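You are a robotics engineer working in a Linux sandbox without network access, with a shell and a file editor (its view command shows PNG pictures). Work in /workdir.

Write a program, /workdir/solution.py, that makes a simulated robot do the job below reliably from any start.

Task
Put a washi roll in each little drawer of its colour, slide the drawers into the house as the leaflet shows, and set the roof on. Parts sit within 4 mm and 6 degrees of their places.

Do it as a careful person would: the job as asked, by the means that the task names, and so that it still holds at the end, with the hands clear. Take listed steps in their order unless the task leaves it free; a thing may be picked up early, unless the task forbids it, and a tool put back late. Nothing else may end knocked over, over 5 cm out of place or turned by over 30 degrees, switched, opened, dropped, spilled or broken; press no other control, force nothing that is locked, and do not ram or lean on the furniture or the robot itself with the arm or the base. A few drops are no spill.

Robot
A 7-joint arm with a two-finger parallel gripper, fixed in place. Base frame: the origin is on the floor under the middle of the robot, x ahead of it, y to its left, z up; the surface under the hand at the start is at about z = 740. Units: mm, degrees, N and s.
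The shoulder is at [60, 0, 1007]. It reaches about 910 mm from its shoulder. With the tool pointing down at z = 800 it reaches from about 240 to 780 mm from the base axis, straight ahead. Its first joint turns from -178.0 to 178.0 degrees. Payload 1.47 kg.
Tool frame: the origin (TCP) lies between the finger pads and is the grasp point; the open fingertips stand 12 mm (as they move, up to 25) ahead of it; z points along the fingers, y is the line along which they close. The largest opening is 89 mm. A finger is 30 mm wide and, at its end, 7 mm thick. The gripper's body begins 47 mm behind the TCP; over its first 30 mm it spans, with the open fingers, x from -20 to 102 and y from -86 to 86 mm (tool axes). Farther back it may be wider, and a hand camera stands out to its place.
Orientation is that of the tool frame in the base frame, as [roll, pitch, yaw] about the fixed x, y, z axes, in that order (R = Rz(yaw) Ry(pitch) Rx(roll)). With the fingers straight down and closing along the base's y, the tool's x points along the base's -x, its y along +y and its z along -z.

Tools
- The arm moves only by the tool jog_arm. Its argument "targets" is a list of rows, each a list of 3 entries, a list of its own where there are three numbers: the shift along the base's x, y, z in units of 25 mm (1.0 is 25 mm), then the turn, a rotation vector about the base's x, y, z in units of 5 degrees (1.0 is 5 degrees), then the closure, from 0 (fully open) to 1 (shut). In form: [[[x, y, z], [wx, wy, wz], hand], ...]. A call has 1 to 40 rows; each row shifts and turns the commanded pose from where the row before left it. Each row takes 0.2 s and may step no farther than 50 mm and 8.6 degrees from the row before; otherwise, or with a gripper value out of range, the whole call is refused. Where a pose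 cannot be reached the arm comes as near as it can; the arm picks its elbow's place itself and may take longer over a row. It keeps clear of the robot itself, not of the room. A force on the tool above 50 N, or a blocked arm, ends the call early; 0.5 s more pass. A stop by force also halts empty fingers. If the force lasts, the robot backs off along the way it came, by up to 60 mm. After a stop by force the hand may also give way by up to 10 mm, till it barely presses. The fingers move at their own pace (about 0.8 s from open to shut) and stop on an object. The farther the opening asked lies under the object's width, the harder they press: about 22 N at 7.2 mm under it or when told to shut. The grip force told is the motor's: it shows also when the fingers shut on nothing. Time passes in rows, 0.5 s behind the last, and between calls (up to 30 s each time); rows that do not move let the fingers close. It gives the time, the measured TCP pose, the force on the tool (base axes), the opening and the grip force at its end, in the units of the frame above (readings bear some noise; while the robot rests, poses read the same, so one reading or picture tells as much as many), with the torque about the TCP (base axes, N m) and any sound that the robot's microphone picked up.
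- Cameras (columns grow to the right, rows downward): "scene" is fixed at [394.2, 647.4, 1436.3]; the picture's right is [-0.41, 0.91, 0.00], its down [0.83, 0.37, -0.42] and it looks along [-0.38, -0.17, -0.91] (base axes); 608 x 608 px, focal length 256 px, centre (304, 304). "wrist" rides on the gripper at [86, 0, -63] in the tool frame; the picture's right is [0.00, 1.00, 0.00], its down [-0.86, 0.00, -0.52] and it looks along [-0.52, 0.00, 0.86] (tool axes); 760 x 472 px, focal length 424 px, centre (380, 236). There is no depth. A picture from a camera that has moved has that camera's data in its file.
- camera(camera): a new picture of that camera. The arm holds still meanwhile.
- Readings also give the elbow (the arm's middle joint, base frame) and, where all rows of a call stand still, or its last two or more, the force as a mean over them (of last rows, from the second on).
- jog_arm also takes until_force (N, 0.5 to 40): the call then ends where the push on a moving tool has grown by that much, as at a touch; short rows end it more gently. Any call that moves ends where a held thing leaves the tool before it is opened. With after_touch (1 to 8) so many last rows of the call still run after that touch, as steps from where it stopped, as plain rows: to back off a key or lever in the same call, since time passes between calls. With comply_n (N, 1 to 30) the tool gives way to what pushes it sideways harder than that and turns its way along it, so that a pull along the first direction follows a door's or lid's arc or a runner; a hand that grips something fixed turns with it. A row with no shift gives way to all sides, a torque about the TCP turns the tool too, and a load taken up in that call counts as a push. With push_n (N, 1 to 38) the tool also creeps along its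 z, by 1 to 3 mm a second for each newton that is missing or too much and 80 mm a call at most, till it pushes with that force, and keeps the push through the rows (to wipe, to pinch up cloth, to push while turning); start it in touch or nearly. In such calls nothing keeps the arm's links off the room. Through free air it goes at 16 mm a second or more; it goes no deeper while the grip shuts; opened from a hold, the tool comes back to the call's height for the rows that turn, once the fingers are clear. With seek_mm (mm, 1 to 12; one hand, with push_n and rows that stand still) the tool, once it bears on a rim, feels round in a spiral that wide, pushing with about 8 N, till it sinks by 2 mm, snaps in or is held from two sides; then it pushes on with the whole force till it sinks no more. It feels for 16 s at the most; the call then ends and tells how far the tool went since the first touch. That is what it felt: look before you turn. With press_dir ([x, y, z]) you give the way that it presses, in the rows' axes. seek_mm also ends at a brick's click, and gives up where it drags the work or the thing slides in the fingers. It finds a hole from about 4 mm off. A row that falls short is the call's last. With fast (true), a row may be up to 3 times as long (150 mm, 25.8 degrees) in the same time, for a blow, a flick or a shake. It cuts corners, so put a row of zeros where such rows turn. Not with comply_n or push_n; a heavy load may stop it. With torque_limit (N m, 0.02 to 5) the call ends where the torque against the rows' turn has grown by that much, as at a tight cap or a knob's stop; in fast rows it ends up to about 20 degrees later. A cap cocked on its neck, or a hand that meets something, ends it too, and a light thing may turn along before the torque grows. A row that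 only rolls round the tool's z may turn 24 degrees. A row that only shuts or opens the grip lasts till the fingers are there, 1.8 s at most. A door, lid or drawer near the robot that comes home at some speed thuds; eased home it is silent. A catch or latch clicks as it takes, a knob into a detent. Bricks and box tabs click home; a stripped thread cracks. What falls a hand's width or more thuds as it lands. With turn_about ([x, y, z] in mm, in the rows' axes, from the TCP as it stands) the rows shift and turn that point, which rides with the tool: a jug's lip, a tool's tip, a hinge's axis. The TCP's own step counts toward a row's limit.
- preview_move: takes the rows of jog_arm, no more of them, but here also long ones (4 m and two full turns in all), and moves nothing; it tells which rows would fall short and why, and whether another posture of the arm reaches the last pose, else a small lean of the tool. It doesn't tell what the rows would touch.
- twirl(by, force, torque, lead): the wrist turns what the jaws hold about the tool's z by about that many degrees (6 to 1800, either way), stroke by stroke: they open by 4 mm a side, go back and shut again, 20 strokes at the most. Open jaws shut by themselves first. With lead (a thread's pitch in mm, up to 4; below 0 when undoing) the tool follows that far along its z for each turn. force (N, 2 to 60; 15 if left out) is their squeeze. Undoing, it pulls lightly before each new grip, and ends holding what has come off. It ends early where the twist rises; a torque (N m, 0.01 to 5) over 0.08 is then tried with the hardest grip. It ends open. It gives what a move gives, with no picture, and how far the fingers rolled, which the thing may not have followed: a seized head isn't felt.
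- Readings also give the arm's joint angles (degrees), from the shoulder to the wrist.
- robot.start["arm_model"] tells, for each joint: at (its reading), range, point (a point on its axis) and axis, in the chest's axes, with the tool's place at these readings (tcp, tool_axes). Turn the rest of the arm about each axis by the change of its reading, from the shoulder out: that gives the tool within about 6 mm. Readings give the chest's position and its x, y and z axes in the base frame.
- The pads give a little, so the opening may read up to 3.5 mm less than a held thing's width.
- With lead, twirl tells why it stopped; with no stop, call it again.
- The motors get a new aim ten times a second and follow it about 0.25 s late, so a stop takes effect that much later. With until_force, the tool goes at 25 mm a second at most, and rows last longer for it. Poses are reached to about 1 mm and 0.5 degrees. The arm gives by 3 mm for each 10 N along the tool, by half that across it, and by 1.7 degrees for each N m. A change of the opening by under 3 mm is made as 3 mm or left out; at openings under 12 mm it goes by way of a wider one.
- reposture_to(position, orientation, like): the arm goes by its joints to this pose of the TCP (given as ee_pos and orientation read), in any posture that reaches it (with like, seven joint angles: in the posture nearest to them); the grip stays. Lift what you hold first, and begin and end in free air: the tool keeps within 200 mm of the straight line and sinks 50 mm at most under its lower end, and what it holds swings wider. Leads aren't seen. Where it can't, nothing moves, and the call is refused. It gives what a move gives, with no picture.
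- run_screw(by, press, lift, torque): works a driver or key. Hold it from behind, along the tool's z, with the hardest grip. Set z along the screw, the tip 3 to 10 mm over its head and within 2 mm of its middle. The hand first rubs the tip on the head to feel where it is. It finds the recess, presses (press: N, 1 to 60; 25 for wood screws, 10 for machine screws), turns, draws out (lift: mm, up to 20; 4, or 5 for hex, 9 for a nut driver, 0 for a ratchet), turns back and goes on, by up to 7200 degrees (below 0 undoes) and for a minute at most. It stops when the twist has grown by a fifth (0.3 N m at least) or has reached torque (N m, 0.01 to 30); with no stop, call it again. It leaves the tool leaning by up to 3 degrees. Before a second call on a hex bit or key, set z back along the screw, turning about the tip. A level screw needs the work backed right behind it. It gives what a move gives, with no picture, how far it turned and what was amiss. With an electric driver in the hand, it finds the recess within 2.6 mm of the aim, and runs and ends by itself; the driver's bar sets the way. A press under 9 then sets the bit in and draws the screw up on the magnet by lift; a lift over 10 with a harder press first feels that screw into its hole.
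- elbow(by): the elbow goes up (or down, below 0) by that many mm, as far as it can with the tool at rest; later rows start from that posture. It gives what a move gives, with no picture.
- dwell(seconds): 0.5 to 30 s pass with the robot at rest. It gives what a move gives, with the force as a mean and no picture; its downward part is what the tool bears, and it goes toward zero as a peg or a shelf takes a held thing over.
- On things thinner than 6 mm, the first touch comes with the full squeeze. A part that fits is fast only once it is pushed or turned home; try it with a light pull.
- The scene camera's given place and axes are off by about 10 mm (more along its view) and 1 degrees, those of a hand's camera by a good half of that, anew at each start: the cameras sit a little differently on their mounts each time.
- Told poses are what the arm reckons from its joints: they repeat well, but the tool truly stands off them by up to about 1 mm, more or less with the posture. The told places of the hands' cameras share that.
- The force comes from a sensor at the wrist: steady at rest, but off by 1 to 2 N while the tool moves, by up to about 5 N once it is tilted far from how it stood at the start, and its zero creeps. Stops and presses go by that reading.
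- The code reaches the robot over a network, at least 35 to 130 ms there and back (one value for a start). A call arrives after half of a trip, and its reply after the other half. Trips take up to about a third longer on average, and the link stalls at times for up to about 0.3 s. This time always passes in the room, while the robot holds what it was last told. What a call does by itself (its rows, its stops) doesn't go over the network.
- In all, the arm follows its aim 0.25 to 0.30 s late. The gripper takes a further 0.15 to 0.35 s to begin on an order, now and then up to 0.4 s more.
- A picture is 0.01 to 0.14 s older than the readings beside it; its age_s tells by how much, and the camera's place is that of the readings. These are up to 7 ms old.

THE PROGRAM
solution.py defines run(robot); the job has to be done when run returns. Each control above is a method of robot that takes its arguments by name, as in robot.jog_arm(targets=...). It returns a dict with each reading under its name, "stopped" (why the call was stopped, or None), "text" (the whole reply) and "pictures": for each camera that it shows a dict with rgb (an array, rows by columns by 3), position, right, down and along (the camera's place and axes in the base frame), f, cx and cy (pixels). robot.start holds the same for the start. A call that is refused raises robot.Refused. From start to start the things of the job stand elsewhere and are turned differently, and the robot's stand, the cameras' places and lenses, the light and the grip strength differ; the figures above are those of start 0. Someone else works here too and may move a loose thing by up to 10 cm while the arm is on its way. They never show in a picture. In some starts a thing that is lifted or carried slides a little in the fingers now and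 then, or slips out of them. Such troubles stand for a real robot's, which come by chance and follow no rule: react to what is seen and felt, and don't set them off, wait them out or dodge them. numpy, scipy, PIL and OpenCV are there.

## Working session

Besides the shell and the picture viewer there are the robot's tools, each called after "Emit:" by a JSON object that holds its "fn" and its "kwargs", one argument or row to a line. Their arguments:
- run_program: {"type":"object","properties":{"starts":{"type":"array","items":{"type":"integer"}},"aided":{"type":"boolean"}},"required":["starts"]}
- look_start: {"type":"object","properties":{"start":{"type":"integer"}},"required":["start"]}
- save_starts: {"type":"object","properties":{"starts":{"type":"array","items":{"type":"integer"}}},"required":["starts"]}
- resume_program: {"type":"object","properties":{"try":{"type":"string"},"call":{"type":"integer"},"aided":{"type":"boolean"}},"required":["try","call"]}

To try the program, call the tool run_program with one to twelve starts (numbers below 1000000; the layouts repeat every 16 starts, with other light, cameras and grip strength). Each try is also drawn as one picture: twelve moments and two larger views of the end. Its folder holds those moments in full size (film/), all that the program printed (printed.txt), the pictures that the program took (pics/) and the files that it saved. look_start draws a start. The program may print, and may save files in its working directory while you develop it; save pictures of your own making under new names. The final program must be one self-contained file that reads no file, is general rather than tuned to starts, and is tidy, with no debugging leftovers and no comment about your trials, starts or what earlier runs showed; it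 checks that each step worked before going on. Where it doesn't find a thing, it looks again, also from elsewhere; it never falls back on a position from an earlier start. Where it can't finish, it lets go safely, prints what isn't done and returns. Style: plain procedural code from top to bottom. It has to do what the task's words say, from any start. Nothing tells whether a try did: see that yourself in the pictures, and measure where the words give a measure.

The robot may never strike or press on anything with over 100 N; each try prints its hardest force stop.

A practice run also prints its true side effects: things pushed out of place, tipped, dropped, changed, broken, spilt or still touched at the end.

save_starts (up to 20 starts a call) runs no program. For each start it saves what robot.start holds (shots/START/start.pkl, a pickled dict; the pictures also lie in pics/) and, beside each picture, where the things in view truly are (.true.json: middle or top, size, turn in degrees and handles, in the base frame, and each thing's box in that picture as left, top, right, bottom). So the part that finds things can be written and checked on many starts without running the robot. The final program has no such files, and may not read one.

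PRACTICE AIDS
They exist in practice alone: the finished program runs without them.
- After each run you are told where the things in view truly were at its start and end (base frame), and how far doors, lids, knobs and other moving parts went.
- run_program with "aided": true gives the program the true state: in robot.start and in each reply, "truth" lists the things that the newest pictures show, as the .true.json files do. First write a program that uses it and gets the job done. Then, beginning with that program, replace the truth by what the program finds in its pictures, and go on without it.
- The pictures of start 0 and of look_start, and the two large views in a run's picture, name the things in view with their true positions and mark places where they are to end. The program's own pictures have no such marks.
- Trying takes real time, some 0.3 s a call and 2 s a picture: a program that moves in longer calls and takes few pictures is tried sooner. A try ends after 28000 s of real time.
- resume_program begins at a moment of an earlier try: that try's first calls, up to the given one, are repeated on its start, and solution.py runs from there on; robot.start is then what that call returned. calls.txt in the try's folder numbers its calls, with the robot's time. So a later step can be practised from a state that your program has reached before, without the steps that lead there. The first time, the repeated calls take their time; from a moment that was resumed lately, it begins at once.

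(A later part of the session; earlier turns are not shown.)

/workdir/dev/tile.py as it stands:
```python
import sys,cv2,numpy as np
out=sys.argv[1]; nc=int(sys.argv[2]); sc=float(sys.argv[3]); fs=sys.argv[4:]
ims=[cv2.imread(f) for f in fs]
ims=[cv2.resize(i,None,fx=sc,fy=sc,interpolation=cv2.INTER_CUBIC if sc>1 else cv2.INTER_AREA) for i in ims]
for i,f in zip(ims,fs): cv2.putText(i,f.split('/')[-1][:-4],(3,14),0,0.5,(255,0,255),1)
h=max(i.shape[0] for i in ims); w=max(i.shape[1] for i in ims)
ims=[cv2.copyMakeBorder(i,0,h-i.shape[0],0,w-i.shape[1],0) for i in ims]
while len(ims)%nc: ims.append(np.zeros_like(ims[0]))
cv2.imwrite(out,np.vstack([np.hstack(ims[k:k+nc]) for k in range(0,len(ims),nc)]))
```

Emit:
{"fn": "run_program", "kwargs": {
  "starts": [16,17,18,19,20,21,22,23],
  "aided": true
}}

```text
start 16: the program ran to its end; ended at 82 s after 63 calls; force stops 0; side effects: none; picture: runs/008_start16/film.png
truly, at the start (base frame, mm): drawer house middle [172.0, 600.0, 789.0], turned -29.0 degrees; teal matchbox tray middle [-209.0, 467.0, 757.0], turned 111.0 degrees; teal washi roll middle [477.0, 493.0, 753.0], turned 105.0 degrees; yellow matchbox tray middle [-4.0, 496.0, 757.0], turned 176.0 degrees; yellow washi roll middle [432.0, 406.0, 751.0], turned 91.0 degrees; pink matchbox tray middle [-96.0, 646.0, 757.0], turned -1.0 degrees; pink washi roll middle [530.0, 625.0, 753.0], turned -95.0 degrees; yellow matchbox tray middle [-248.0, 543.0, 757.0], turned 79.0 degrees; yellow washi roll middle [368.0, 595.0, 753.0], turned 124.0 degrees; pink matchbox tray middle [-176.0, 647.0, 757.0], turned -1.0 degrees; pink washi roll middle [563.0, 441.0, 753.0], turned -111.0 degrees; teal matchbox tray middle [-118.0, 448.0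, 757.0], turned -83.0 degrees; teal washi roll middle [539.0, 492.0, 753.0], turned -170.0 degrees; pink matchbox tray middle [-98.0, 551.0, 757.0], turned -1.0 degrees; pink washi roll middle [495.0, 403.0, 751.0], turned -106.0 degrees; teal matchbox tray middle [-16.0, 403.0, 757.0], turned 107.0 degrees
truly, at the end (base frame, mm): drawer house middle [172.0, 600.0, 789.0], turned -29.0 degrees; teal matchbox tray middle [-209.0, 467.0, 757.0], turned 111.0 degrees; teal washi roll middle [477.0, 493.0, 753.0], turned 105.0 degrees; yellow matchbox tray middle [-4.0, 496.0, 757.0], turned 176.0 degrees; yellow washi roll middle [432.0, 406.0, 751.0], turned 91.0 degrees; pink matchbox tray middle [-96.0, 646.0, 757.0], turned -1.0 degrees; pink washi roll middle [530.0, 625.0, 753.0], turned -95.0 degrees; yellow matchbox tray middle [-248.0, 543.0, 757.0], turned 79.0 degrees; yellow washi roll middle [368.0, 595.0, 753.0], turned 124.0 degrees; pink matchbox tray middle [-176.0, 647.0, 757.0], turned -1.0 degrees; pink washi roll middle [563.0, 441.0, 753.0], turned -111.0 degrees; teal matchbox tray middle [-118.0, 448.0, 757.0], turned -83.0 degrees; teal washi roll middle [539.0, 492.0, 753.0], turned -170.0 degrees; pink matchbox tray middle [-98.0, 551.0, 757.0], turned -1.0 degrees; pink washi roll middle [495.0, 403.0, 751.0], turned -106.0 degrees; teal matchbox tray middle [-16.0, 403.0, 757.0], turned 107.0 degrees

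start 17: the program ran to its end; ended at 91 s after 63 calls; force stops 0; side effects: none; picture: runs/008_start17/film.png
truly, at the start (base frame, mm): drawer house middle [147.0, 558.0, 789.0], turned -45.0 degrees; teal matchbox tray middle [-143.0, 422.0, 757.0], turned 178.0 degrees; teal washi roll middle [392.0, 468.0, 753.0], turned -66.0 degrees; yellow matchbox tray middle [10.0, 494.0, 757.0], turned -65.0 degrees; yellow washi roll middle [504.0, 544.0, 753.0], turned -35.0 degrees; pink matchbox tray middle [-92.0, 601.0, 757.0], turned 43.0 degrees; pink washi roll middle [369.0, 561.0, 753.0], turned -96.0 degrees; yellow matchbox tray middle [-85.0, 427.0, 757.0], turned 1.0 degrees; yellow washi roll middle [615.0, 439.0, 753.0], turned -171.0 degrees; pink matchbox tray middle [-178.0, 593.0, 757.0], turned -86.0 degrees; pink washi roll middle [342.0, 361.0, 753.0], turned 167.0 degrees; teal matchbox tray middle [-9.0, 658.0, 757.0], turned 93.0 degrees; teal washi roll middle [613.0, 536.0, 753.0], turned 37.0 degrees; pink matchbox tray middle [-79.0, 504.0, 757.0], turned 9.0 degrees; pink washi roll middle [568.0, 345.0, 751.0], turned 161.0 degrees; teal matchbox tray middle [3.0, 383.0, 757.0], turned -42.0 degrees
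truly, at the end (base frame, mm): drawer house middle [147.0, 558.0, 789.0], turned -45.0 degrees; teal matchbox tray middle [-143.0, 422.0, 757.0], turned 178.0 degrees; teal washi roll middle [392.0, 468.0, 753.0], turned -66.0 degrees; yellow matchbox tray middle [10.0, 494.0, 757.0], turned -65.0 degrees; yellow washi roll middle [504.0, 544.0, 753.0], turned -35.0 degrees; pink matchbox tray middle [-92.0, 601.0, 757.0], turned 43.0 degrees; pink washi roll middle [369.0, 561.0, 753.0], turned -96.0 degrees; yellow matchbox tray middle [-85.0, 427.0, 757.0], turned 1.0 degrees; yellow washi roll middle [615.0, 439.0, 753.0], turned -171.0 degrees; pink matchbox tray middle [-178.0, 593.0, 757.0], turned -86.0 degrees; pink washi roll middle [342.0, 361.0, 753.0], turned 167.0 degrees; teal matchbox tray middle [-9.0, 658.0, 757.0], turned 93.0 degrees; teal washi roll middle [613.0, 536.0, 753.0], turned 37.0 degrees; pink matchbox tray middle [-79.0, 504.0, 757.0], turned 9.0 degrees; pink washi roll middle [568.0, 345.0, 751.0], turned 161.0 degrees; teal matchbox tray middle [3.0, 383.0, 757.0], turned -42.0 degrees

start 18: the program ran to its end; ended at 83 s after 63 calls; force stops 0; side effects: none; picture: runs/008_start18/film.png
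truly, at the start (base frame, mm): drawer house middle [163.0, 504.0, 789.0], turned -112.0 degrees; teal matchbox tray middle [-215.0, 390.0, 757.0], turned -29.0 degrees; teal washi roll middle [360.0, 386.0, 752.0], turned 33.0 degrees; yellow matchbox tray middle [51.0, 496.0, 757.0], turned 117.0 degrees; yellow washi roll middle [422.0, 553.0, 753.0], turned 89.0 degrees; pink matchbox tray middle [-71.0, 600.0, 757.0], turned 0.0 degrees; pink washi roll middle [540.0, 532.0, 753.0], turned -5.0 degrees; yellow matchbox tray middle [-80.0, 361.0, 757.0], turned -95.0 degrees; yellow washi roll middle [628.0, 585.0, 753.0], turned 121.0 degrees; pink matchbox tray middle [-151.0, 600.0, 757.0], turned 0.0 degrees; pink washi roll middle [629.0, 366.0, 753.0], turned 49.0 degrees; teal matchbox tray middle [-225.0, 513.0, 757.0], turned 80.0 degrees; teal washi roll middle [488.0, 425.0, 753.0], turned 8.0 degrees; pink matchbox tray middle [-71.0, 505.0, 757.0], turned 0.0 degrees; pink washi roll middle [386.0, 463.0, 753.0], turned -31.0 degrees; teal matchbox tray middle [1.0, 393.0, 757.0], turned -152.0 degrees
truly, at the end (base frame, mm): drawer house middle [163.0, 504.0, 789.0], turned -112.0 degrees; teal matchbox tray middle [-215.0, 390.0, 757.0], turned -29.0 degrees; teal washi roll middle [360.0, 386.0, 752.0], turned 33.0 degrees; yellow matchbox tray middle [51.0, 496.0, 757.0], turned 117.0 degrees; yellow washi roll middle [422.0, 553.0, 753.0], turned 89.0 degrees; pink matchbox tray middle [-71.0, 600.0, 757.0], turned 0.0 degrees; pink washi roll middle [540.0, 532.0, 753.0], turned -5.0 degrees; yellow matchbox tray middle [-80.0, 361.0, 757.0], turned -95.0 degrees; yellow washi roll middle [628.0, 585.0, 753.0], turned 121.0 degrees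; pink matchbox tray middle [-151.0, 600.0, 757.0], turned 0.0 degrees; pink washi roll middle [629.0, 366.0, 753.0], turned 49.0 degrees; teal matchbox tray middle [-225.0, 513.0, 757.0], turned 80.0 degrees; teal washi roll middle [488.0, 425.0, 753.0], turned 8.0 degrees; pink matchbox tray middle [-71.0, 505.0, 757.0], turned 0.0 degrees; pink washi roll middle [386.0, 463.0, 753.0], turned -31.0 degrees; teal matchbox tray middle [1.0, 393.0, 757.0], turned -152.0 degrees

start 19: the program ran to its end; ended at 91 s after 63 calls; force stops 0; side effects: none; picture: runs/008_start19/film.png
truly, at the start (base frame, mm): drawer house middle [110.0, 574.0, 789.0], turned -78.0 degrees; teal matchbox tray middle [-247.0, 415.0, 757.0], turned -45.0 degrees; teal washi roll middle [319.0, 417.0, 753.0], turned 90.0 degrees; yellow matchbox tray middle [-26.0, 602.0, 757.0], turned 72.0 degrees; yellow washi roll middle [311.0, 549.0, 751.0], turned -143.0 degrees; pink matchbox tray middle [-126.0, 636.0, 757.0], turned -94.0 degrees; pink washi roll middle [588.0, 615.0, 753.0], turned 117.0 degrees; yellow matchbox tray middle [-156.0, 452.0, 757.0], turned 164.0 degrees; yellow washi roll middle [377.0, 410.0, 753.0], turned -124.0 degrees; pink matchbox tray middle [-225.0, 639.0, 757.0], turned -35.0 degrees; pink washi roll middle [568.0, 485.0, 753.0], turned 9.0 degrees; teal matchbox tray middle [6.0, 699.0, 756.0], turned 134.0 degrees; teal washi roll middle [337.0, 614.0, 753.0], turned 93.0 degrees; pink matchbox tray middle [-116.0, 564.0, 757.0], turned 1.0 degrees; pink washi roll middle [587.0, 423.0, 753.0], turned -77.0 degrees; teal matchbox tray middle [-35.0, 415.0, 757.0], turned 75.0 degrees
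truly, at the end (base frame, mm): drawer house middle [110.0, 574.0, 789.0], turned -78.0 degrees; teal matchbox tray middle [-247.0, 415.0, 757.0], turned -45.0 degrees; teal washi roll middle [319.0, 417.0, 753.0], turned 90.0 degrees; yellow matchbox tray middle [-26.0, 602.0, 757.0], turned 72.0 degrees; yellow washi roll middle [311.0, 549.0, 751.0], turned -143.0 degrees; pink matchbox tray middle [-126.0, 636.0, 757.0], turned -94.0 degrees; pink washi roll middle [588.0, 615.0, 753.0], turned 117.0 degrees; yellow matchbox tray middle [-156.0, 452.0, 757.0], turned 164.0 degrees; yellow washi roll middle [377.0, 410.0, 753.0], turned -124.0 degrees; pink matchbox tray middle [-225.0, 639.0, 757.0], turned -35.0 degrees; teal matchbox tray middle [6.0, 699.0, 756.0], turned 134.0 degrees; teal washi roll middle [337.0, 614.0, 753.0], turned 93.0 degrees; pink matchbox tray middle [-116.0, 564.0, 757.0], turned 1.0 degrees; teal matchbox tray middle [-35.0, 415.0, 757.0], turned 75.0 degrees; yellow matchbox tray middle [-207.0, 562.0, 757.0], turned 104.0 degrees; yellow washi roll middle [582.0, 558.0, 753.0], turned -73.0 degrees

start 20: the program ran to its end; ended at 87 s after 62 calls; force stops 0; side effects: none; picture: runs/008_start20/film.png
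truly, at the start (base frame, mm): drawer house middle [473.0, -233.0, 789.0], turned 36.0 degrees; yellow matchbox tray middle [405.0, -29.0, 757.0], turned -77.0 degrees; yellow washi roll middle [289.0, -640.0, 751.0], turned 152.0 degrees; pink matchbox tray middle [495.0, 70.0, 757.0], turned -89.0 degrees; yellow matchbox tray middle [266.0, 224.0, 757.0], turned 70.0 degrees; pink matchbox tray middle [495.0, 150.0, 757.0], turned -89.0 degrees; teal matchbox tray middle [520.0, 213.0, 757.0], turned -87.0 degrees; pink matchbox tray middle [375.0, 50.0, 757.0], turned -24.0 degrees; teal matchbox tray middle [504.0, -33.0, 757.0], turned -7.0 degrees; yellow matchbox tray middle [398.0, 175.0, 757.0], turned 87.0 degrees; yellow washi roll middle [356.0, -611.0, 753.0], turned 18.0 degrees; card roof middle [536.0, -443.0, 772.0], turned 105.0 degrees; drawer house leaflet middle [741.0, -210.0, 873.0], turned -86.0 degrees; drawer house parts board middle [401.0, 89.0, 743.0], turned -89.0 degrees
truly, at the end (base frame, mm): drawer house middle [473.0, -233.0, 789.0], turned 36.0 degrees; yellow matchbox tray middle [405.0, -29.0, 757.0], turned -77.0 degrees; yellow washi roll middle [289.0, -640.0, 751.0], turned 152.0 degrees; pink matchbox tray middle [495.0, 70.0, 757.0], turned -89.0 degrees; pink washi roll middle [305.0, -577.0, 753.0], turned 53.0 degrees; yellow matchbox tray middle [266.0, 224.0, 757.0], turned 70.0 degrees; yellow washi roll middle [440.0, -588.0, 753.0], turned 102.0 degrees; pink matchbox tray middle [495.0, 150.0, 757.0], turned -89.0 degrees; pink washi roll middle [418.0, -637.0, 753.0], turned 158.0 degrees; teal washi roll middle [424.0, -490.0, 753.0], turned -80.0 degrees; pink matchbox tray middle [375.0, 50.0, 757.0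], turned -24.0 degrees; pink washi roll middle [357.0, -524.0, 753.0], turned -148.0 degrees; teal matchbox tray middle [504.0, -33.0, 757.0], turned -7.0 degrees; teal washi roll middle [305.0, -509.0, 753.0], turned -92.0 degrees; yellow washi roll middle [356.0, -611.0, 753.0], turned 18.0 degrees; card roof middle [536.0, -443.0, 772.0], turned 105.0 degrees
truly, parts that move: carton front wall turns from 90 (shut) to 0 (open) degrees: 0 at the start, 0 to 0 on the way, 0 at the end

start 21: the program ran to its end; ended at 94 s after 68 calls; force stops 0; side effects: none; picture: runs/008_start21/film.png
truly, at the start (base frame, mm): drawer house middle [430.0, -242.0, 789.0], turned 73.0 degrees; teal matchbox tray middle [427.0, -2.0, 757.0], turned -22.0 degrees; yellow matchbox tray middle [431.0, 245.0, 755.0], turned -171.0 degrees; yellow washi roll middle [422.0, -537.0, 753.0], turned -169.0 degrees; pink matchbox tray middle [492.0, 74.0, 757.0], turned -90.0 degrees; pink washi roll middle [442.0, -631.0, 753.0], turned 162.0 degrees; yellow matchbox tray middle [260.0, 107.0, 757.0], turned -124.0 degrees; pink matchbox tray middle [492.0, 154.0, 757.0], turned -90.0 degrees; pink washi roll middle [245.0, -603.0, 753.0], turned 66.0 degrees; teal matchbox tray middle [534.0, -12.0, 757.0], turned -84.0 degrees; teal washi roll middle [378.0, -357.0, 753.0], turned 167.0 degrees; pink matchbox tray middle [397.0, 74.0, 757.0], turned -90.0 degrees; pink washi roll middle [343.0, -466.0, 753.0], turned 18.0 degrees; teal matchbox tray middle [312.0, -35.0, 757.0], turned -40.0 degrees; teal washi roll middle [334.0, -611.0, 753.0], turned 153.0 degrees; yellow matchbox tray middle [397.0, 154.0, 757.0], turned -90.0 degrees
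truly, at the end (base frame, mm): drawer house middle [430.0, -242.0, 789.0], turned 73.0 degrees; teal matchbox tray middle [427.0, -2.0, 757.0], turned -22.0 degrees; teal washi roll middle [258.0, -381.0, 751.0], turned 140.0 degrees; yellow washi roll middle [422.0, -537.0, 753.0], turned -169.0 degrees; pink matchbox tray middle [492.0, 74.0, 757.0], turned -90.0 degrees; pink washi roll middle [442.0, -631.0, 753.0], turned 162.0 degrees; yellow matchbox tray middle [260.0, 107.0, 757.0], turned -124.0 degrees; yellow washi roll middle [250.0, -445.0, 751.0], turned 127.0 degrees; pink washi roll middle [245.0, -603.0, 753.0], turned 66.0 degrees; teal matchbox tray middle [534.0, -12.0, 757.0], turned -84.0 degrees; teal washi roll middle [378.0, -357.0, 753.0], turned 167.0 degrees; pink matchbox tray middle [397.0, 74.0, 757.0], turned -90.0 degrees; pink washi roll middle [343.0, -466.0, 753.0], turned 18.0 degrees; teal matchbox tray middle [312.0, -35.0, 757.0], turned -40.0 degrees; teal washi roll middle [334.0, -611.0, 753.0], turned 153.0 degrees; yellow washi roll middle [443.0, -351.0, 751.0], turned 94.0 degrees

start 22: the program ran to its end; ended at 72 s after 63 calls; force stops 0; side effects: none; picture: runs/008_start22/film.png
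truly, at the start (base frame, mm): drawer house middle [167.0, 455.0, 789.0], turned -126.0 degrees; teal matchbox tray middle [-198.0, 323.0, 757.0], turned 113.0 degrees; teal washi roll middle [330.0, 290.0, 752.0], turned 56.0 degrees; yellow matchbox tray middle [-72.0, 447.0, 757.0], turned 0.0 degrees; yellow washi roll middle [406.0, 288.0, 752.0], turned -153.0 degrees; pink matchbox tray middle [-153.0, 542.0, 757.0], turned 0.0 degrees; pink washi roll middle [263.0, 362.0, 753.0], turned 128.0 degrees; yellow matchbox tray middle [-317.0, 322.0, 756.0], turned 113.0 degrees; yellow washi roll middle [491.0, 487.0, 753.0], turned -15.0 degrees; pink matchbox tray middle [-233.0, 542.0, 757.0], turned 0.0 degrees; pink washi roll middle [364.0, 384.0, 753.0], turned -125.0 degrees; teal matchbox tray middle [-79.0, 593.0, 757.0], turned 20.0 degrees; teal washi roll middle [260.0, 479.0, 751.0], turned 80.0 degrees; pink matchbox tray middle [-161.0, 460.0, 757.0], turned -66.0 degrees; pink washi roll middle [459.0, 406.0, 753.0], turned -177.0 degrees; teal matchbox tray middle [-52.0, 321.0, 757.0], turned -130.0 degrees
truly, at the end (base frame, mm): drawer house middle [167.0, 455.0, 789.0], turned -126.0 degrees; teal matchbox tray middle [-198.0, 323.0, 757.0], turned 113.0 degrees; teal washi roll middle [330.0, 290.0, 752.0], turned 56.0 degrees; yellow matchbox tray middle [-72.0, 447.0, 757.0], turned 0.0 degrees; yellow washi roll middle [406.0, 288.0, 752.0], turned -153.0 degrees; pink matchbox tray middle [-153.0, 542.0, 757.0], turned 0.0 degrees; pink washi roll middle [263.0, 362.0, 753.0], turned 128.0 degrees; yellow matchbox tray middle [-317.0, 322.0, 756.0], turned 113.0 degrees; yellow washi roll middle [491.0, 487.0, 753.0], turned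 -15.0 degrees; pink matchbox tray middle [-233.0, 542.0, 757.0], turned 0.0 degrees; pink washi roll middle [364.0, 384.0, 753.0], turned -125.0 degrees; teal matchbox tray middle [-79.0, 593.0, 757.0], turned 20.0 degrees; teal washi roll middle [260.0, 479.0, 751.0], turned 80.0 degrees; pink matchbox tray middle [-161.0, 460.0, 757.0], turned -66.0 degrees; pink washi roll middle [459.0, 406.0, 753.0], turned -177.0 degrees; teal matchbox tray middle [-52.0, 321.0, 757.0], turned -130.0 degrees
elbow False
elbow False

start 23: the program ran to its end; ended at 82 s after 63 calls; force stops 0; side effects: none; picture: runs/008_start23/film.png
truly, at the start (base frame, mm): drawer house middle [158.0, 562.0, 789.0], turned -141.0 degrees; teal matchbox tray middle [-138.0, 338.0, 756.0], turned -32.0 degrees; teal washi roll middle [506.0, 365.0, 753.0], turned 37.0 degrees; yellow matchbox tray middle [35.0, 500.0, 757.0], turned -139.0 degrees; yellow washi roll middle [543.0, 437.0, 753.0], turned 28.0 degrees; pink matchbox tray middle [-71.0, 587.0, 757.0], turned 0.0 degrees; pink washi roll middle [418.0, 455.0, 753.0], turned 26.0 degrees; yellow matchbox tray middle [-37.0, 406.0, 757.0], turned -14.0 degrees; yellow washi roll middle [390.0, 512.0, 753.0], turned 38.0 degrees; pink matchbox tray middle [-151.0, 587.0, 757.0], turned 0.0 degrees; pink washi roll middle [565.0, 384.0, 753.0], turned 6.0 degrees; teal matchbox tray middle [-236.0, 551.0, 756.0], turned 108.0 degrees; teal washi roll middle [453.0, 377.0, 753.0], turned -77.0 degrees; pink matchbox tray middle [-72.0, 492.0, 757.0], turned 0.0 degrees; pink washi roll middle [591.0, 587.0, 753.0], turned 15.0 degrees; teal matchbox tray middle [51.0, 398.0, 757.0], turned -53.0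 degrees
truly, at the end (base frame, mm): drawer house middle [158.0, 562.0, 789.0], turned -141.0 degrees; teal matchbox tray middle [-138.0, 338.0, 756.0], turned -32.0 degrees; teal washi roll middle [506.0, 365.0, 753.0], turned 37.0 degrees; yellow matchbox tray middle [35.0, 500.0, 757.0], turned -139.0 degrees; yellow washi roll middle [543.0, 437.0, 753.0], turned 28.0 degrees; pink matchbox tray middle [-71.0, 587.0, 757.0], turned 0.0 degrees; pink washi roll middle [418.0, 455.0, 753.0], turned 26.0 degrees; yellow matchbox tray middle [-37.0, 406.0, 757.0], turned -14.0 degrees; yellow washi roll middle [390.0, 512.0, 753.0], turned 38.0 degrees; pink matchbox tray middle [-151.0, 587.0, 757.0], turned 0.0 degrees; pink washi roll middle [565.0, 384.0, 753.0], turned 6.0 degrees; teal matchbox tray middle [-236.0, 551.0, 756.0], turned 108.0 degrees; teal washi roll middle [453.0, 377.0, 753.0], turned -77.0 degrees; pink matchbox tray middle [-72.0, 492.0, 757.0], turned 0.0 degrees; pink washi roll middle [591.0, 587.0, 753.0], turned 15.0 degrees; teal matchbox tray middle [51.0, 398.0, 757.0], turned -53.0 degrees
```

Emit:
{"fn": "run_program", "kwargs": {
  "starts": [24,25,26,27,28,29,30,31],
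  "aided": true
}}

```text
start 24: the program ran to its end; ended at 85 s after 67 calls; force stops 0; side effects: none; picture: runs/009_start24/film.png
truly, at the start (base frame, mm): drawer house middle [211.0, 481.0, 789.0], turned 122.0 degrees; teal matchbox tray middle [-243.0, 299.0, 757.0], turned -131.0 degrees; teal washi roll middle [339.0, 357.0, 753.0], turned 146.0 degrees; yellow matchbox tray middle [1.0, 459.0, 756.0], turned 162.0 degrees; yellow washi roll middle [301.0, 408.0, 753.0], turned 6.0 degrees; pink matchbox tray middle [-124.0, 536.0, 757.0], turned 1.0 degrees; pink washi roll middle [470.0, 494.0, 753.0], turned -7.0 degrees; yellow matchbox tray middle [-270.0, 395.0, 757.0], turned 157.0 degrees; yellow washi roll middle [546.0, 310.0, 753.0], turned 146.0 degrees; pink matchbox tray middle [-229.0, 543.0, 757.0], turned -63.0 degrees; pink washi roll middle [553.0, 476.0, 753.0], turned -84.0 degrees; teal matchbox tray middle [-5.0, 362.0, 757.0], turned 164.0 degrees; teal washi roll middle [305.0, 520.0, 753.0], turned -139.0 degrees; pink matchbox tray middle [-123.0, 441.0, 757.0], turned 1.0 degrees; pink washi roll middle [451.0, 434.0, 753.0], turned 95.0 degrees; teal matchbox tray middle [-85.0, 343.0, 757.0], turned -45.0 degrees
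truly, at the end (base frame, mm): drawer house middle [182.0, 431.0, 789.0], turned 122.0 degrees; teal matchbox tray middle [-243.0, 299.0, 757.0], turned -131.0 degrees; teal washi roll middle [339.0, 357.0, 753.0], turned 146.0 degrees; yellow matchbox tray middle [1.0, 459.0, 756.0], turned 162.0 degrees; yellow washi roll middle [301.0, 408.0, 753.0], turned 6.0 degrees; pink matchbox tray middle [-124.0, 536.0, 757.0], turned 1.0 degrees; pink washi roll middle [470.0, 494.0, 753.0], turned -7.0 degrees; yellow matchbox tray middle [-270.0, 395.0, 757.0], turned 157.0 degrees; yellow washi roll middle [546.0, 310.0, 753.0], turned 146.0 degrees; pink matchbox tray middle [-229.0, 543.0, 757.0], turned -63.0 degrees; pink washi roll middle [553.0, 476.0, 753.0], turned -84.0 degrees; teal matchbox tray middle [-5.0, 362.0, 757.0], turned 164.0 degrees; teal washi roll middle [305.0, 520.0, 753.0], turned -139.0 degrees; pink matchbox tray middle [-123.0, 441.0, 757.0], turned 1.0 degrees; pink washi roll middle [451.0, 434.0, 753.0], turned 95.0 degrees; teal matchbox tray middle [-85.0, 343.0, 757.0], turned -45.0 degrees

start 25: the program ran to its end; ended at 90 s after 65 calls; force stops 0; side effects: none; picture: runs/009_start25/film.png
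truly, at the start (base frame, mm): drawer house middle [133.0, 562.0, 789.0], turned -8.0 degrees; teal matchbox tray middle [-213.0, 390.0, 757.0], turned 9.0 degrees; teal washi roll middle [511.0, 463.0, 753.0], turned -108.0 degrees; yellow matchbox tray middle [-58.0, 586.0, 757.0], turned 35.0 degrees; yellow washi roll middle [276.0, 363.0, 753.0], turned -38.0 degrees; pink matchbox tray middle [-166.0, 590.0, 757.0], turned 9.0 degrees; pink washi roll middle [529.0, 355.0, 753.0], turned -112.0 degrees; yellow matchbox tray middle [-297.0, 492.0, 757.0], turned 16.0 degrees; yellow washi roll middle [271.0, 468.0, 753.0], turned 136.0 degrees; pink matchbox tray middle [-245.0, 577.0, 757.0], turned 9.0 degrees; pink washi roll middle [358.0, 460.0, 753.0], turned 5.0 degrees; teal matchbox tray middle [-48.0, 381.0, 757.0], turned 74.0 degrees; teal washi roll middle [326.0, 369.0, 753.0], turned 90.0 degrees; pink matchbox tray middle [-150.0, 496.0, 757.0], turned 9.0 degrees; pink washi roll middle [445.0, 426.0, 753.0], turned -52.0 degrees; teal matchbox tray middle [-289.0, 356.0, 757.0], turned -81.0 degrees
truly, at the end (base frame, mm): drawer house middle [133.0, 562.0, 789.0], turned -8.0 degrees; teal matchbox tray middle [-213.0, 390.0, 757.0], turned 9.0 degrees; teal washi roll middle [511.0, 463.0, 753.0], turned -108.0 degrees; yellow matchbox tray middle [-58.0, 586.0, 757.0], turned 35.0 degrees; yellow washi roll middle [276.0, 363.0, 753.0], turned -38.0 degrees; pink matchbox tray middle [-166.0, 590.0, 757.0], turned 9.0 degrees; pink washi roll middle [529.0, 355.0, 753.0], turned -112.0 degrees; yellow matchbox tray middle [-297.0, 492.0, 757.0], turned 16.0 degrees; yellow washi roll middle [271.0, 468.0, 753.0], turned 136.0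 degrees; pink matchbox tray middle [-245.0, 577.0, 757.0], turned 9.0 degrees; pink washi roll middle [358.0, 460.0, 753.0], turned 5.0 degrees; teal matchbox tray middle [-48.0, 381.0, 757.0], turned 74.0 degrees; teal washi roll middle [326.0, 369.0, 753.0], turned 90.0 degrees; pink matchbox tray middle [-150.0, 496.0, 757.0], turned 9.0 degrees; pink washi roll middle [445.0, 426.0, 753.0], turned -52.0 degrees; teal matchbox tray middle [-289.0, 356.0, 757.0], turned -81.0 degrees
elbow False

start 26: the program ran to its end; ended at 81 s after 63 calls; force stops 0; side effects: none; picture: runs/009_start26/film.png
truly, at the start (base frame, mm): drawer house middle [179.0, 518.0, 789.0], turned -152.0 degrees; teal matchbox tray middle [-176.0, 373.0, 757.0], turned -94.0 degrees; teal washi roll middle [469.0, 344.0, 753.0], turned -154.0 degrees; yellow matchbox tray middle [32.0, 464.0, 757.0], turned -9.0 degrees; yellow washi roll middle [567.0, 530.0, 753.0], turned -173.0 degrees; pink matchbox tray middle [-65.0, 566.0, 757.0], turned 63.0 degrees; pink washi roll middle [477.0, 427.0, 753.0], turned 142.0 degrees; yellow matchbox tray middle [-237.0, 470.0, 756.0], turned -177.0 degrees; yellow washi roll middle [631.0, 369.0, 753.0], turned 114.0 degrees; pink matchbox tray middle [-143.0, 590.0, 757.0], turned -4.0 degrees; pink washi roll middle [571.0, 411.0, 753.0], turned -112.0 degrees; teal matchbox tray middle [30.0, 622.0, 757.0], turned -174.0 degrees; pink matchbox tray middle [-80.0, 471.0, 757.0], turned -55.0 degrees; pink washi roll middle [369.0, 478.0, 751.0], turned -114.0 degrees; teal matchbox tray middle [6.0, 373.0, 757.0], turned 131.0 degrees; teal washi roll middle [623.0, 462.0, 753.0], turned 139.0 degrees
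truly, at the end (base frame, mm): drawer house middle [179.0, 518.0, 789.0], turned -152.0 degrees; teal matchbox tray middle [-176.0, 373.0, 757.0], turned -94.0 degrees; teal washi roll middle [469.0, 344.0, 753.0], turned -154.0 degrees; yellow matchbox tray middle [32.0, 464.0, 757.0], turned -9.0 degrees; yellow washi roll middle [567.0, 530.0, 753.0], turned -173.0 degrees; pink matchbox tray middle [-65.0, 566.0, 757.0], turned 63.0 degrees; pink washi roll middle [477.0, 427.0, 753.0], turned 142.0 degrees; yellow matchbox tray middle [-237.0, 470.0, 756.0], turned -177.0 degrees; yellow washi roll middle [631.0, 369.0, 753.0], turned 114.0 degrees; pink matchbox tray middle [-143.0, 590.0, 757.0], turned -4.0 degrees; pink washi roll middle [571.0, 411.0, 753.0], turned -112.0 degrees; teal matchbox tray middle [30.0, 622.0, 757.0], turned -174.0 degrees; teal washi roll middle [388.0, 643.0, 751.0], turned -104.0 degrees; pink matchbox tray middle [-80.0, 471.0, 757.0], turned -55.0 degrees; pink washi roll middle [369.0, 478.0, 751.0], turned -114.0 degrees; teal matchbox tray middle [6.0, 373.0, 757.0], turned 131.0 degrees

start 27: the program ran to its end; ended at 91 s after 67 calls; force stops 0; side effects: none; picture: runs/009_start27/film.png
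truly, at the start (base frame, mm): drawer house middle [430.0, -101.0, 789.0], turned -13.0 degrees; teal washi roll middle [246.0, -439.0, 752.0], turned 155.0 degrees; yellow matchbox tray middle [431.0, 40.0, 755.0], turned 54.0 degrees; yellow washi roll middle [414.0, -354.0, 753.0], turned 42.0 degrees; pink matchbox tray middle [492.0, 170.0, 757.0], turned -90.0 degrees; pink washi roll middle [301.0, -494.0, 753.0], turned 4.0 degrees; yellow matchbox tray middle [272.0, 278.0, 757.0], turned -127.0 degrees; yellow washi roll middle [346.0, -538.0, 753.0], turned -173.0 degrees; pink washi roll middle [492.0, -370.0, 753.0], turned -96.0 degrees; teal matchbox tray middle [538.0, 40.0, 756.0], turned -48.0 degrees; teal washi roll middle [526.0, -264.0, 751.0], turned -4.0 degrees; pink washi roll middle [363.0, -450.0, 753.0], turned -116.0 degrees; teal washi roll middle [404.0, -517.0, 753.0], turned -76.0 degrees; yellow washi roll middle [431.0, -271.0, 752.0], turned -49.0 degrees; card roof middle [536.0, -483.0, 772.0], turned 28.0 degrees; drawer house parts board middle [403.0, -417.0, 743.0], turned -88.0 degrees
truly, at the end (base frame, mm): drawer house middle [362.0, -37.0, 789.0], turned -14.0 degrees; yellow matchbox tray middle [431.0, 40.0, 755.0], turned 54.0 degrees; yellow washi roll middle [414.0, -354.0, 753.0], turned 42.0 degrees; yellow matchbox tray middle [272.0, 278.0, 757.0], turned -127.0 degrees; pink washi roll middle [492.0, -370.0, 753.0], turned -96.0 degrees; teal matchbox tray middle [538.0, 40.0, 756.0], turned -48.0 degrees; teal washi roll middle [526.0, -264.0, 751.0], turned -4.0 degrees; yellow washi roll middle [431.0, -271.0, 752.0], turned -49.0 degrees; card roof middle [536.0, -483.0, 772.0], turned 28.0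 degrees; drawer house parts board middle [403.0, -417.0, 743.0], turned -88.0 degrees; drawer house leaflet middle [732.0, -129.0, 873.0], turned -83.0 degrees

start 28: the program ran to its end; ended at 74 s after 67 calls; force stops 0; side effects: none; picture: runs/009_start28/film.png
truly, at the start (base frame, mm): drawer house middle [198.0, 451.0, 789.0], turned 48.0 degrees; teal matchbox tray middle [-262.0, 290.0, 756.0], turned 10.0 degrees; teal washi roll middle [555.0, 497.0, 753.0], turned 92.0 degrees; yellow matchbox tray middle [-112.0, 306.0, 757.0], turned 45.0 degrees; yellow washi roll middle [328.0, 609.0, 752.0], turned 150.0 degrees; pink matchbox tray middle [-125.0, 543.0, 757.0], turned 1.0 degrees; pink washi roll middle [323.0, 464.0, 753.0], turned 78.0 degrees; yellow matchbox tray middle [-290.0, 384.0, 756.0], turned -11.0 degrees; yellow washi roll middle [314.0, 533.0, 753.0], turned -88.0 degrees; pink matchbox tray middle [-205.0, 543.0, 757.0], turned 1.0 degrees; pink washi roll middle [513.0, 303.0, 752.0], turned 84.0 degrees; teal matchbox tray middle [-20.0, 548.0, 757.0], turned 68.0 degrees; teal washi roll middle [529.0, 396.0, 753.0], turned 105.0 degrees; pink matchbox tray middle [-124.0, 448.0, 757.0], turned 1.0 degrees; pink washi roll middle [454.0, 334.0, 753.0], turned -95.0 degrees; teal matchbox tray middle [2.0, 352.0, 756.0], turned -3.0 degrees
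truly, at the end (base frame, mm): drawer house middle [198.0, 451.0, 789.0], turned 48.0 degrees; teal matchbox tray middle [-262.0, 290.0, 756.0], turned 10.0 degrees; teal washi roll middle [555.0, 497.0, 753.0], turned 92.0 degrees; yellow matchbox tray middle [-112.0, 306.0, 757.0], turned 45.0 degrees; yellow washi roll middle [328.0, 609.0, 752.0], turned 150.0 degrees; pink matchbox tray middle [-125.0, 543.0, 757.0], turned 1.0 degrees; pink washi roll middle [323.0, 464.0, 753.0], turned 78.0 degrees; yellow matchbox tray middle [-290.0, 384.0, 756.0], turned -11.0 degrees; yellow washi roll middle [314.0, 533.0, 753.0], turned -88.0 degrees; pink matchbox tray middle [-205.0, 543.0, 757.0], turned 1.0 degrees; pink washi roll middle [513.0, 303.0, 752.0], turned 84.0 degrees; teal matchbox tray middle [-20.0, 548.0, 757.0], turned 68.0 degrees; teal washi roll middle [529.0, 396.0, 753.0], turned 105.0 degrees; pink matchbox tray middle [-124.0, 448.0, 757.0], turned 1.0 degrees; pink washi roll middle [454.0, 334.0, 753.0], turned -95.0 degrees; teal matchbox tray middle [2.0, 352.0, 756.0], turned -3.0 degrees
elbow False
elbow False
elbow False

start 29: the program ran to its end; ended at 81 s after 63 calls; force stops 0; side effects: none; picture: runs/009_start29/film.png
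truly, at the start (base frame, mm): drawer house middle [186.0, 488.0, 789.0], turned 59.0 degrees; teal matchbox tray middle [-211.0, 408.0, 756.0], turned -21.0 degrees; teal washi roll middle [405.0, 503.0, 753.0], turned 105.0 degrees; yellow matchbox tray middle [-32.0, 315.0, 757.0], turned 48.0 degrees; yellow washi roll middle [566.0, 289.0, 751.0], turned -150.0 degrees; pink matchbox tray middle [-50.0, 551.0, 757.0], turned 3.0 degrees; pink washi roll middle [403.0, 291.0, 751.0], turned 153.0 degrees; yellow matchbox tray middle [-130.0, 356.0, 757.0], turned -172.0 degrees; yellow washi roll middle [342.0, 406.0, 753.0], turned -60.0 degrees; pink matchbox tray middle [-130.0, 547.0, 757.0], turned 3.0 degrees; pink washi roll middle [585.0, 375.0, 753.0], turned -61.0 degrees; teal matchbox tray middle [28.0, 521.0, 757.0], turned -55.0 degrees; teal washi roll middle [346.0, 341.0, 753.0], turned 161.0 degrees; pink matchbox tray middle [-45.0, 457.0, 757.0], turned 3.0 degrees; pink washi roll middle [609.0, 448.0, 753.0], turned -106.0 degrees; teal matchbox tray middle [30.0, 406.0, 757.0], turned -97.0 degrees
truly, at the end (base frame, mm): drawer house middle [186.0, 488.0, 789.0], turned 59.0 degrees; teal matchbox tray middle [-211.0, 408.0, 756.0], turned -21.0 degrees; teal washi roll middle [405.0, 503.0, 753.0], turned 105.0 degrees; yellow matchbox tray middle [-32.0, 315.0, 757.0], turned 48.0 degrees; yellow washi roll middle [566.0, 289.0, 751.0], turned -150.0 degrees; pink matchbox tray middle [-50.0, 551.0, 757.0], turned 3.0 degrees; pink washi roll middle [403.0, 291.0, 751.0], turned 153.0 degrees; yellow matchbox tray middle [-130.0, 356.0, 757.0], turned -172.0 degrees; yellow washi roll middle [342.0, 406.0, 753.0], turned -60.0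 degrees; pink matchbox tray middle [-130.0, 547.0, 757.0], turned 3.0 degrees; pink washi roll middle [585.0, 375.0, 753.0], turned -61.0 degrees; teal matchbox tray middle [28.0, 521.0, 757.0], turned -55.0 degrees; teal washi roll middle [346.0, 341.0, 753.0], turned 161.0 degrees; pink matchbox tray middle [-45.0, 457.0, 757.0], turned 3.0 degrees; pink washi roll middle [609.0, 448.0, 753.0], turned -106.0 degrees; teal matchbox tray middle [30.0, 406.0, 757.0], turned -97.0 degrees
elbow False

start 30: the program ran to its end; ended at 84 s after 63 calls; force stops 0; side effects: none; picture: runs/009_start30/film.png
truly, at the start (base frame, mm): drawer house middle [200.0, 473.0, 789.0], turned 168.0 degrees; teal matchbox tray middle [-240.0, 325.0, 757.0], turned -27.0 degrees; teal washi roll middle [578.0, 319.0, 753.0], turned 30.0 degrees; yellow matchbox tray middle [-39.0, 510.0, 757.0], turned -173.0 degrees; yellow washi roll middle [478.0, 288.0, 751.0], turned 178.0 degrees; pink matchbox tray middle [-120.0, 543.0, 757.0], turned 0.0 degrees; pink washi roll middle [505.0, 573.0, 753.0], turned -45.0 degrees; yellow matchbox tray middle [-150.0, 315.0, 757.0], turned -160.0 degrees; yellow washi roll middle [354.0, 423.0, 753.0], turned -33.0 degrees; pink matchbox tray middle [-210.0, 543.0, 757.0], turned 132.0 degrees; pink washi roll middle [362.0, 345.0, 753.0], turned 78.0 degrees; teal matchbox tray middle [-17.0, 600.0, 757.0], turned -70.0 degrees; teal washi roll middle [583.0, 430.0, 753.0], turned -116.0 degrees; pink matchbox tray middle [-99.0, 437.0, 757.0], turned -177.0 degrees; pink washi roll middle [559.0, 497.0, 753.0], turned 154.0 degrees; teal matchbox tray middle [-39.0, 314.0, 757.0], turned 13.0 degrees
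truly, at the end (base frame, mm): drawer house middle [200.0, 473.0, 789.0], turned 168.0 degrees; teal matchbox tray middle [-240.0, 325.0, 757.0], turned -27.0 degrees; teal washi roll middle [578.0, 319.0, 753.0], turned 30.0 degrees; yellow matchbox tray middle [-39.0, 510.0, 757.0], turned -173.0 degrees; pink matchbox tray middle [-120.0, 543.0, 757.0], turned 0.0 degrees; pink washi roll middle [505.0, 573.0, 753.0], turned -45.0 degrees; yellow matchbox tray middle [-150.0, 315.0, 757.0], turned -160.0 degrees; yellow washi roll middle [354.0, 423.0, 753.0], turned -33.0 degrees; pink matchbox tray middle [-210.0, 543.0, 757.0], turned 132.0 degrees; pink washi roll middle [362.0, 345.0, 753.0], turned 78.0 degrees; teal matchbox tray middle [-17.0, 600.0, 757.0], turned -70.0 degrees; teal washi roll middle [583.0, 430.0, 753.0], turned -116.0 degrees; pink matchbox tray middle [-99.0, 437.0, 757.0], turned -177.0 degrees; pink washi roll middle [559.0, 497.0, 753.0], turned 154.0 degrees; teal matchbox tray middle [-39.0, 314.0, 757.0], turned 13.0 degrees; teal washi roll middle [420.0, 389.0, 753.0], turned -162.0 degrees

start 31: the program ran to its end; ended at 92 s after 67 calls; force stops 0; side effects: none; picture: runs/009_start31/film.png
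truly, at the start (base frame, mm): drawer house middle [434.0, 486.0, 789.0], turned 178.0 degrees; teal matchbox tray middle [84.0, 542.0, 756.0], turned 29.0 degrees; teal washi roll middle [731.0, 110.0, 753.0], turned -34.0 degrees; yellow matchbox tray middle [289.0, 520.0, 757.0], turned -140.0 degrees; yellow washi roll middle [630.0, 48.0, 753.0], turned 31.0 degrees; pink matchbox tray middle [298.0, 681.0, 757.0], turned -45.0 degrees; pink washi roll middle [710.0, 177.0, 753.0], turned -48.0 degrees; yellow matchbox tray middle [82.0, 677.0, 757.0], turned -133.0 degrees; yellow washi roll middle [522.0, 182.0, 753.0], turned -119.0 degrees; pink matchbox tray middle [241.0, 737.0, 757.0], turned -45.0 degrees; pink washi roll middle [640.0, 363.0, 753.0], turned -145.0 degrees; teal matchbox tray middle [376.0, 633.0, 757.0], turned 177.0 degrees; teal washi roll middle [534.0, 319.0, 751.0], turned 124.0 degrees; pink matchbox tray middle [231.0, 613.0, 757.0], turned -45.0 degrees; pink washi roll middle [579.0, 279.0, 753.0], turned 123.0 degrees; teal matchbox tray middle [198.0, 490.0, 757.0], turned 116.0 degrees
truly, at the end (base frame, mm): drawer house middle [434.0, 486.0, 789.0], turned 178.0 degrees; teal matchbox tray middle [84.0, 542.0, 756.0], turned 29.0 degrees; yellow matchbox tray middle [289.0, 520.0, 757.0], turned -140.0 degrees; yellow washi roll middle [630.0, 48.0, 753.0], turned 31.0 degrees; pink matchbox tray middle [298.0, 681.0, 757.0], turned -45.0 degrees; yellow matchbox tray middle [82.0, 677.0, 757.0], turned -133.0 degrees; yellow washi roll middle [522.0, 182.0, 753.0], turned -119.0 degrees; pink matchbox tray middle [241.0, 737.0, 757.0], turned -45.0 degrees; teal matchbox tray middle [376.0, 633.0, 757.0], turned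 177.0 degrees; pink matchbox tray middle [231.0, 613.0, 757.0], turned -45.0 degrees; teal matchbox tray middle [198.0, 490.0, 757.0], turned 116.0 degrees; teal washi roll middle [483.0, 252.0, 753.0], turned -84.0 degrees; yellow matchbox tray middle [174.0, 670.0, 757.0], turned -45.0 degrees; card roof middle [743.0, 301.0, 772.0], turned -33.0 degrees; drawer house parts board middle [652.0, 220.0, 743.0], turned -53.0 degrees
```

```bash
cd /workdir; python dev/tile.py dev/t.png 4 0.62 $(ls runs/008_start17/pics/*wrist.png | sed -n 2,21p)
```

```text
(no output)
```

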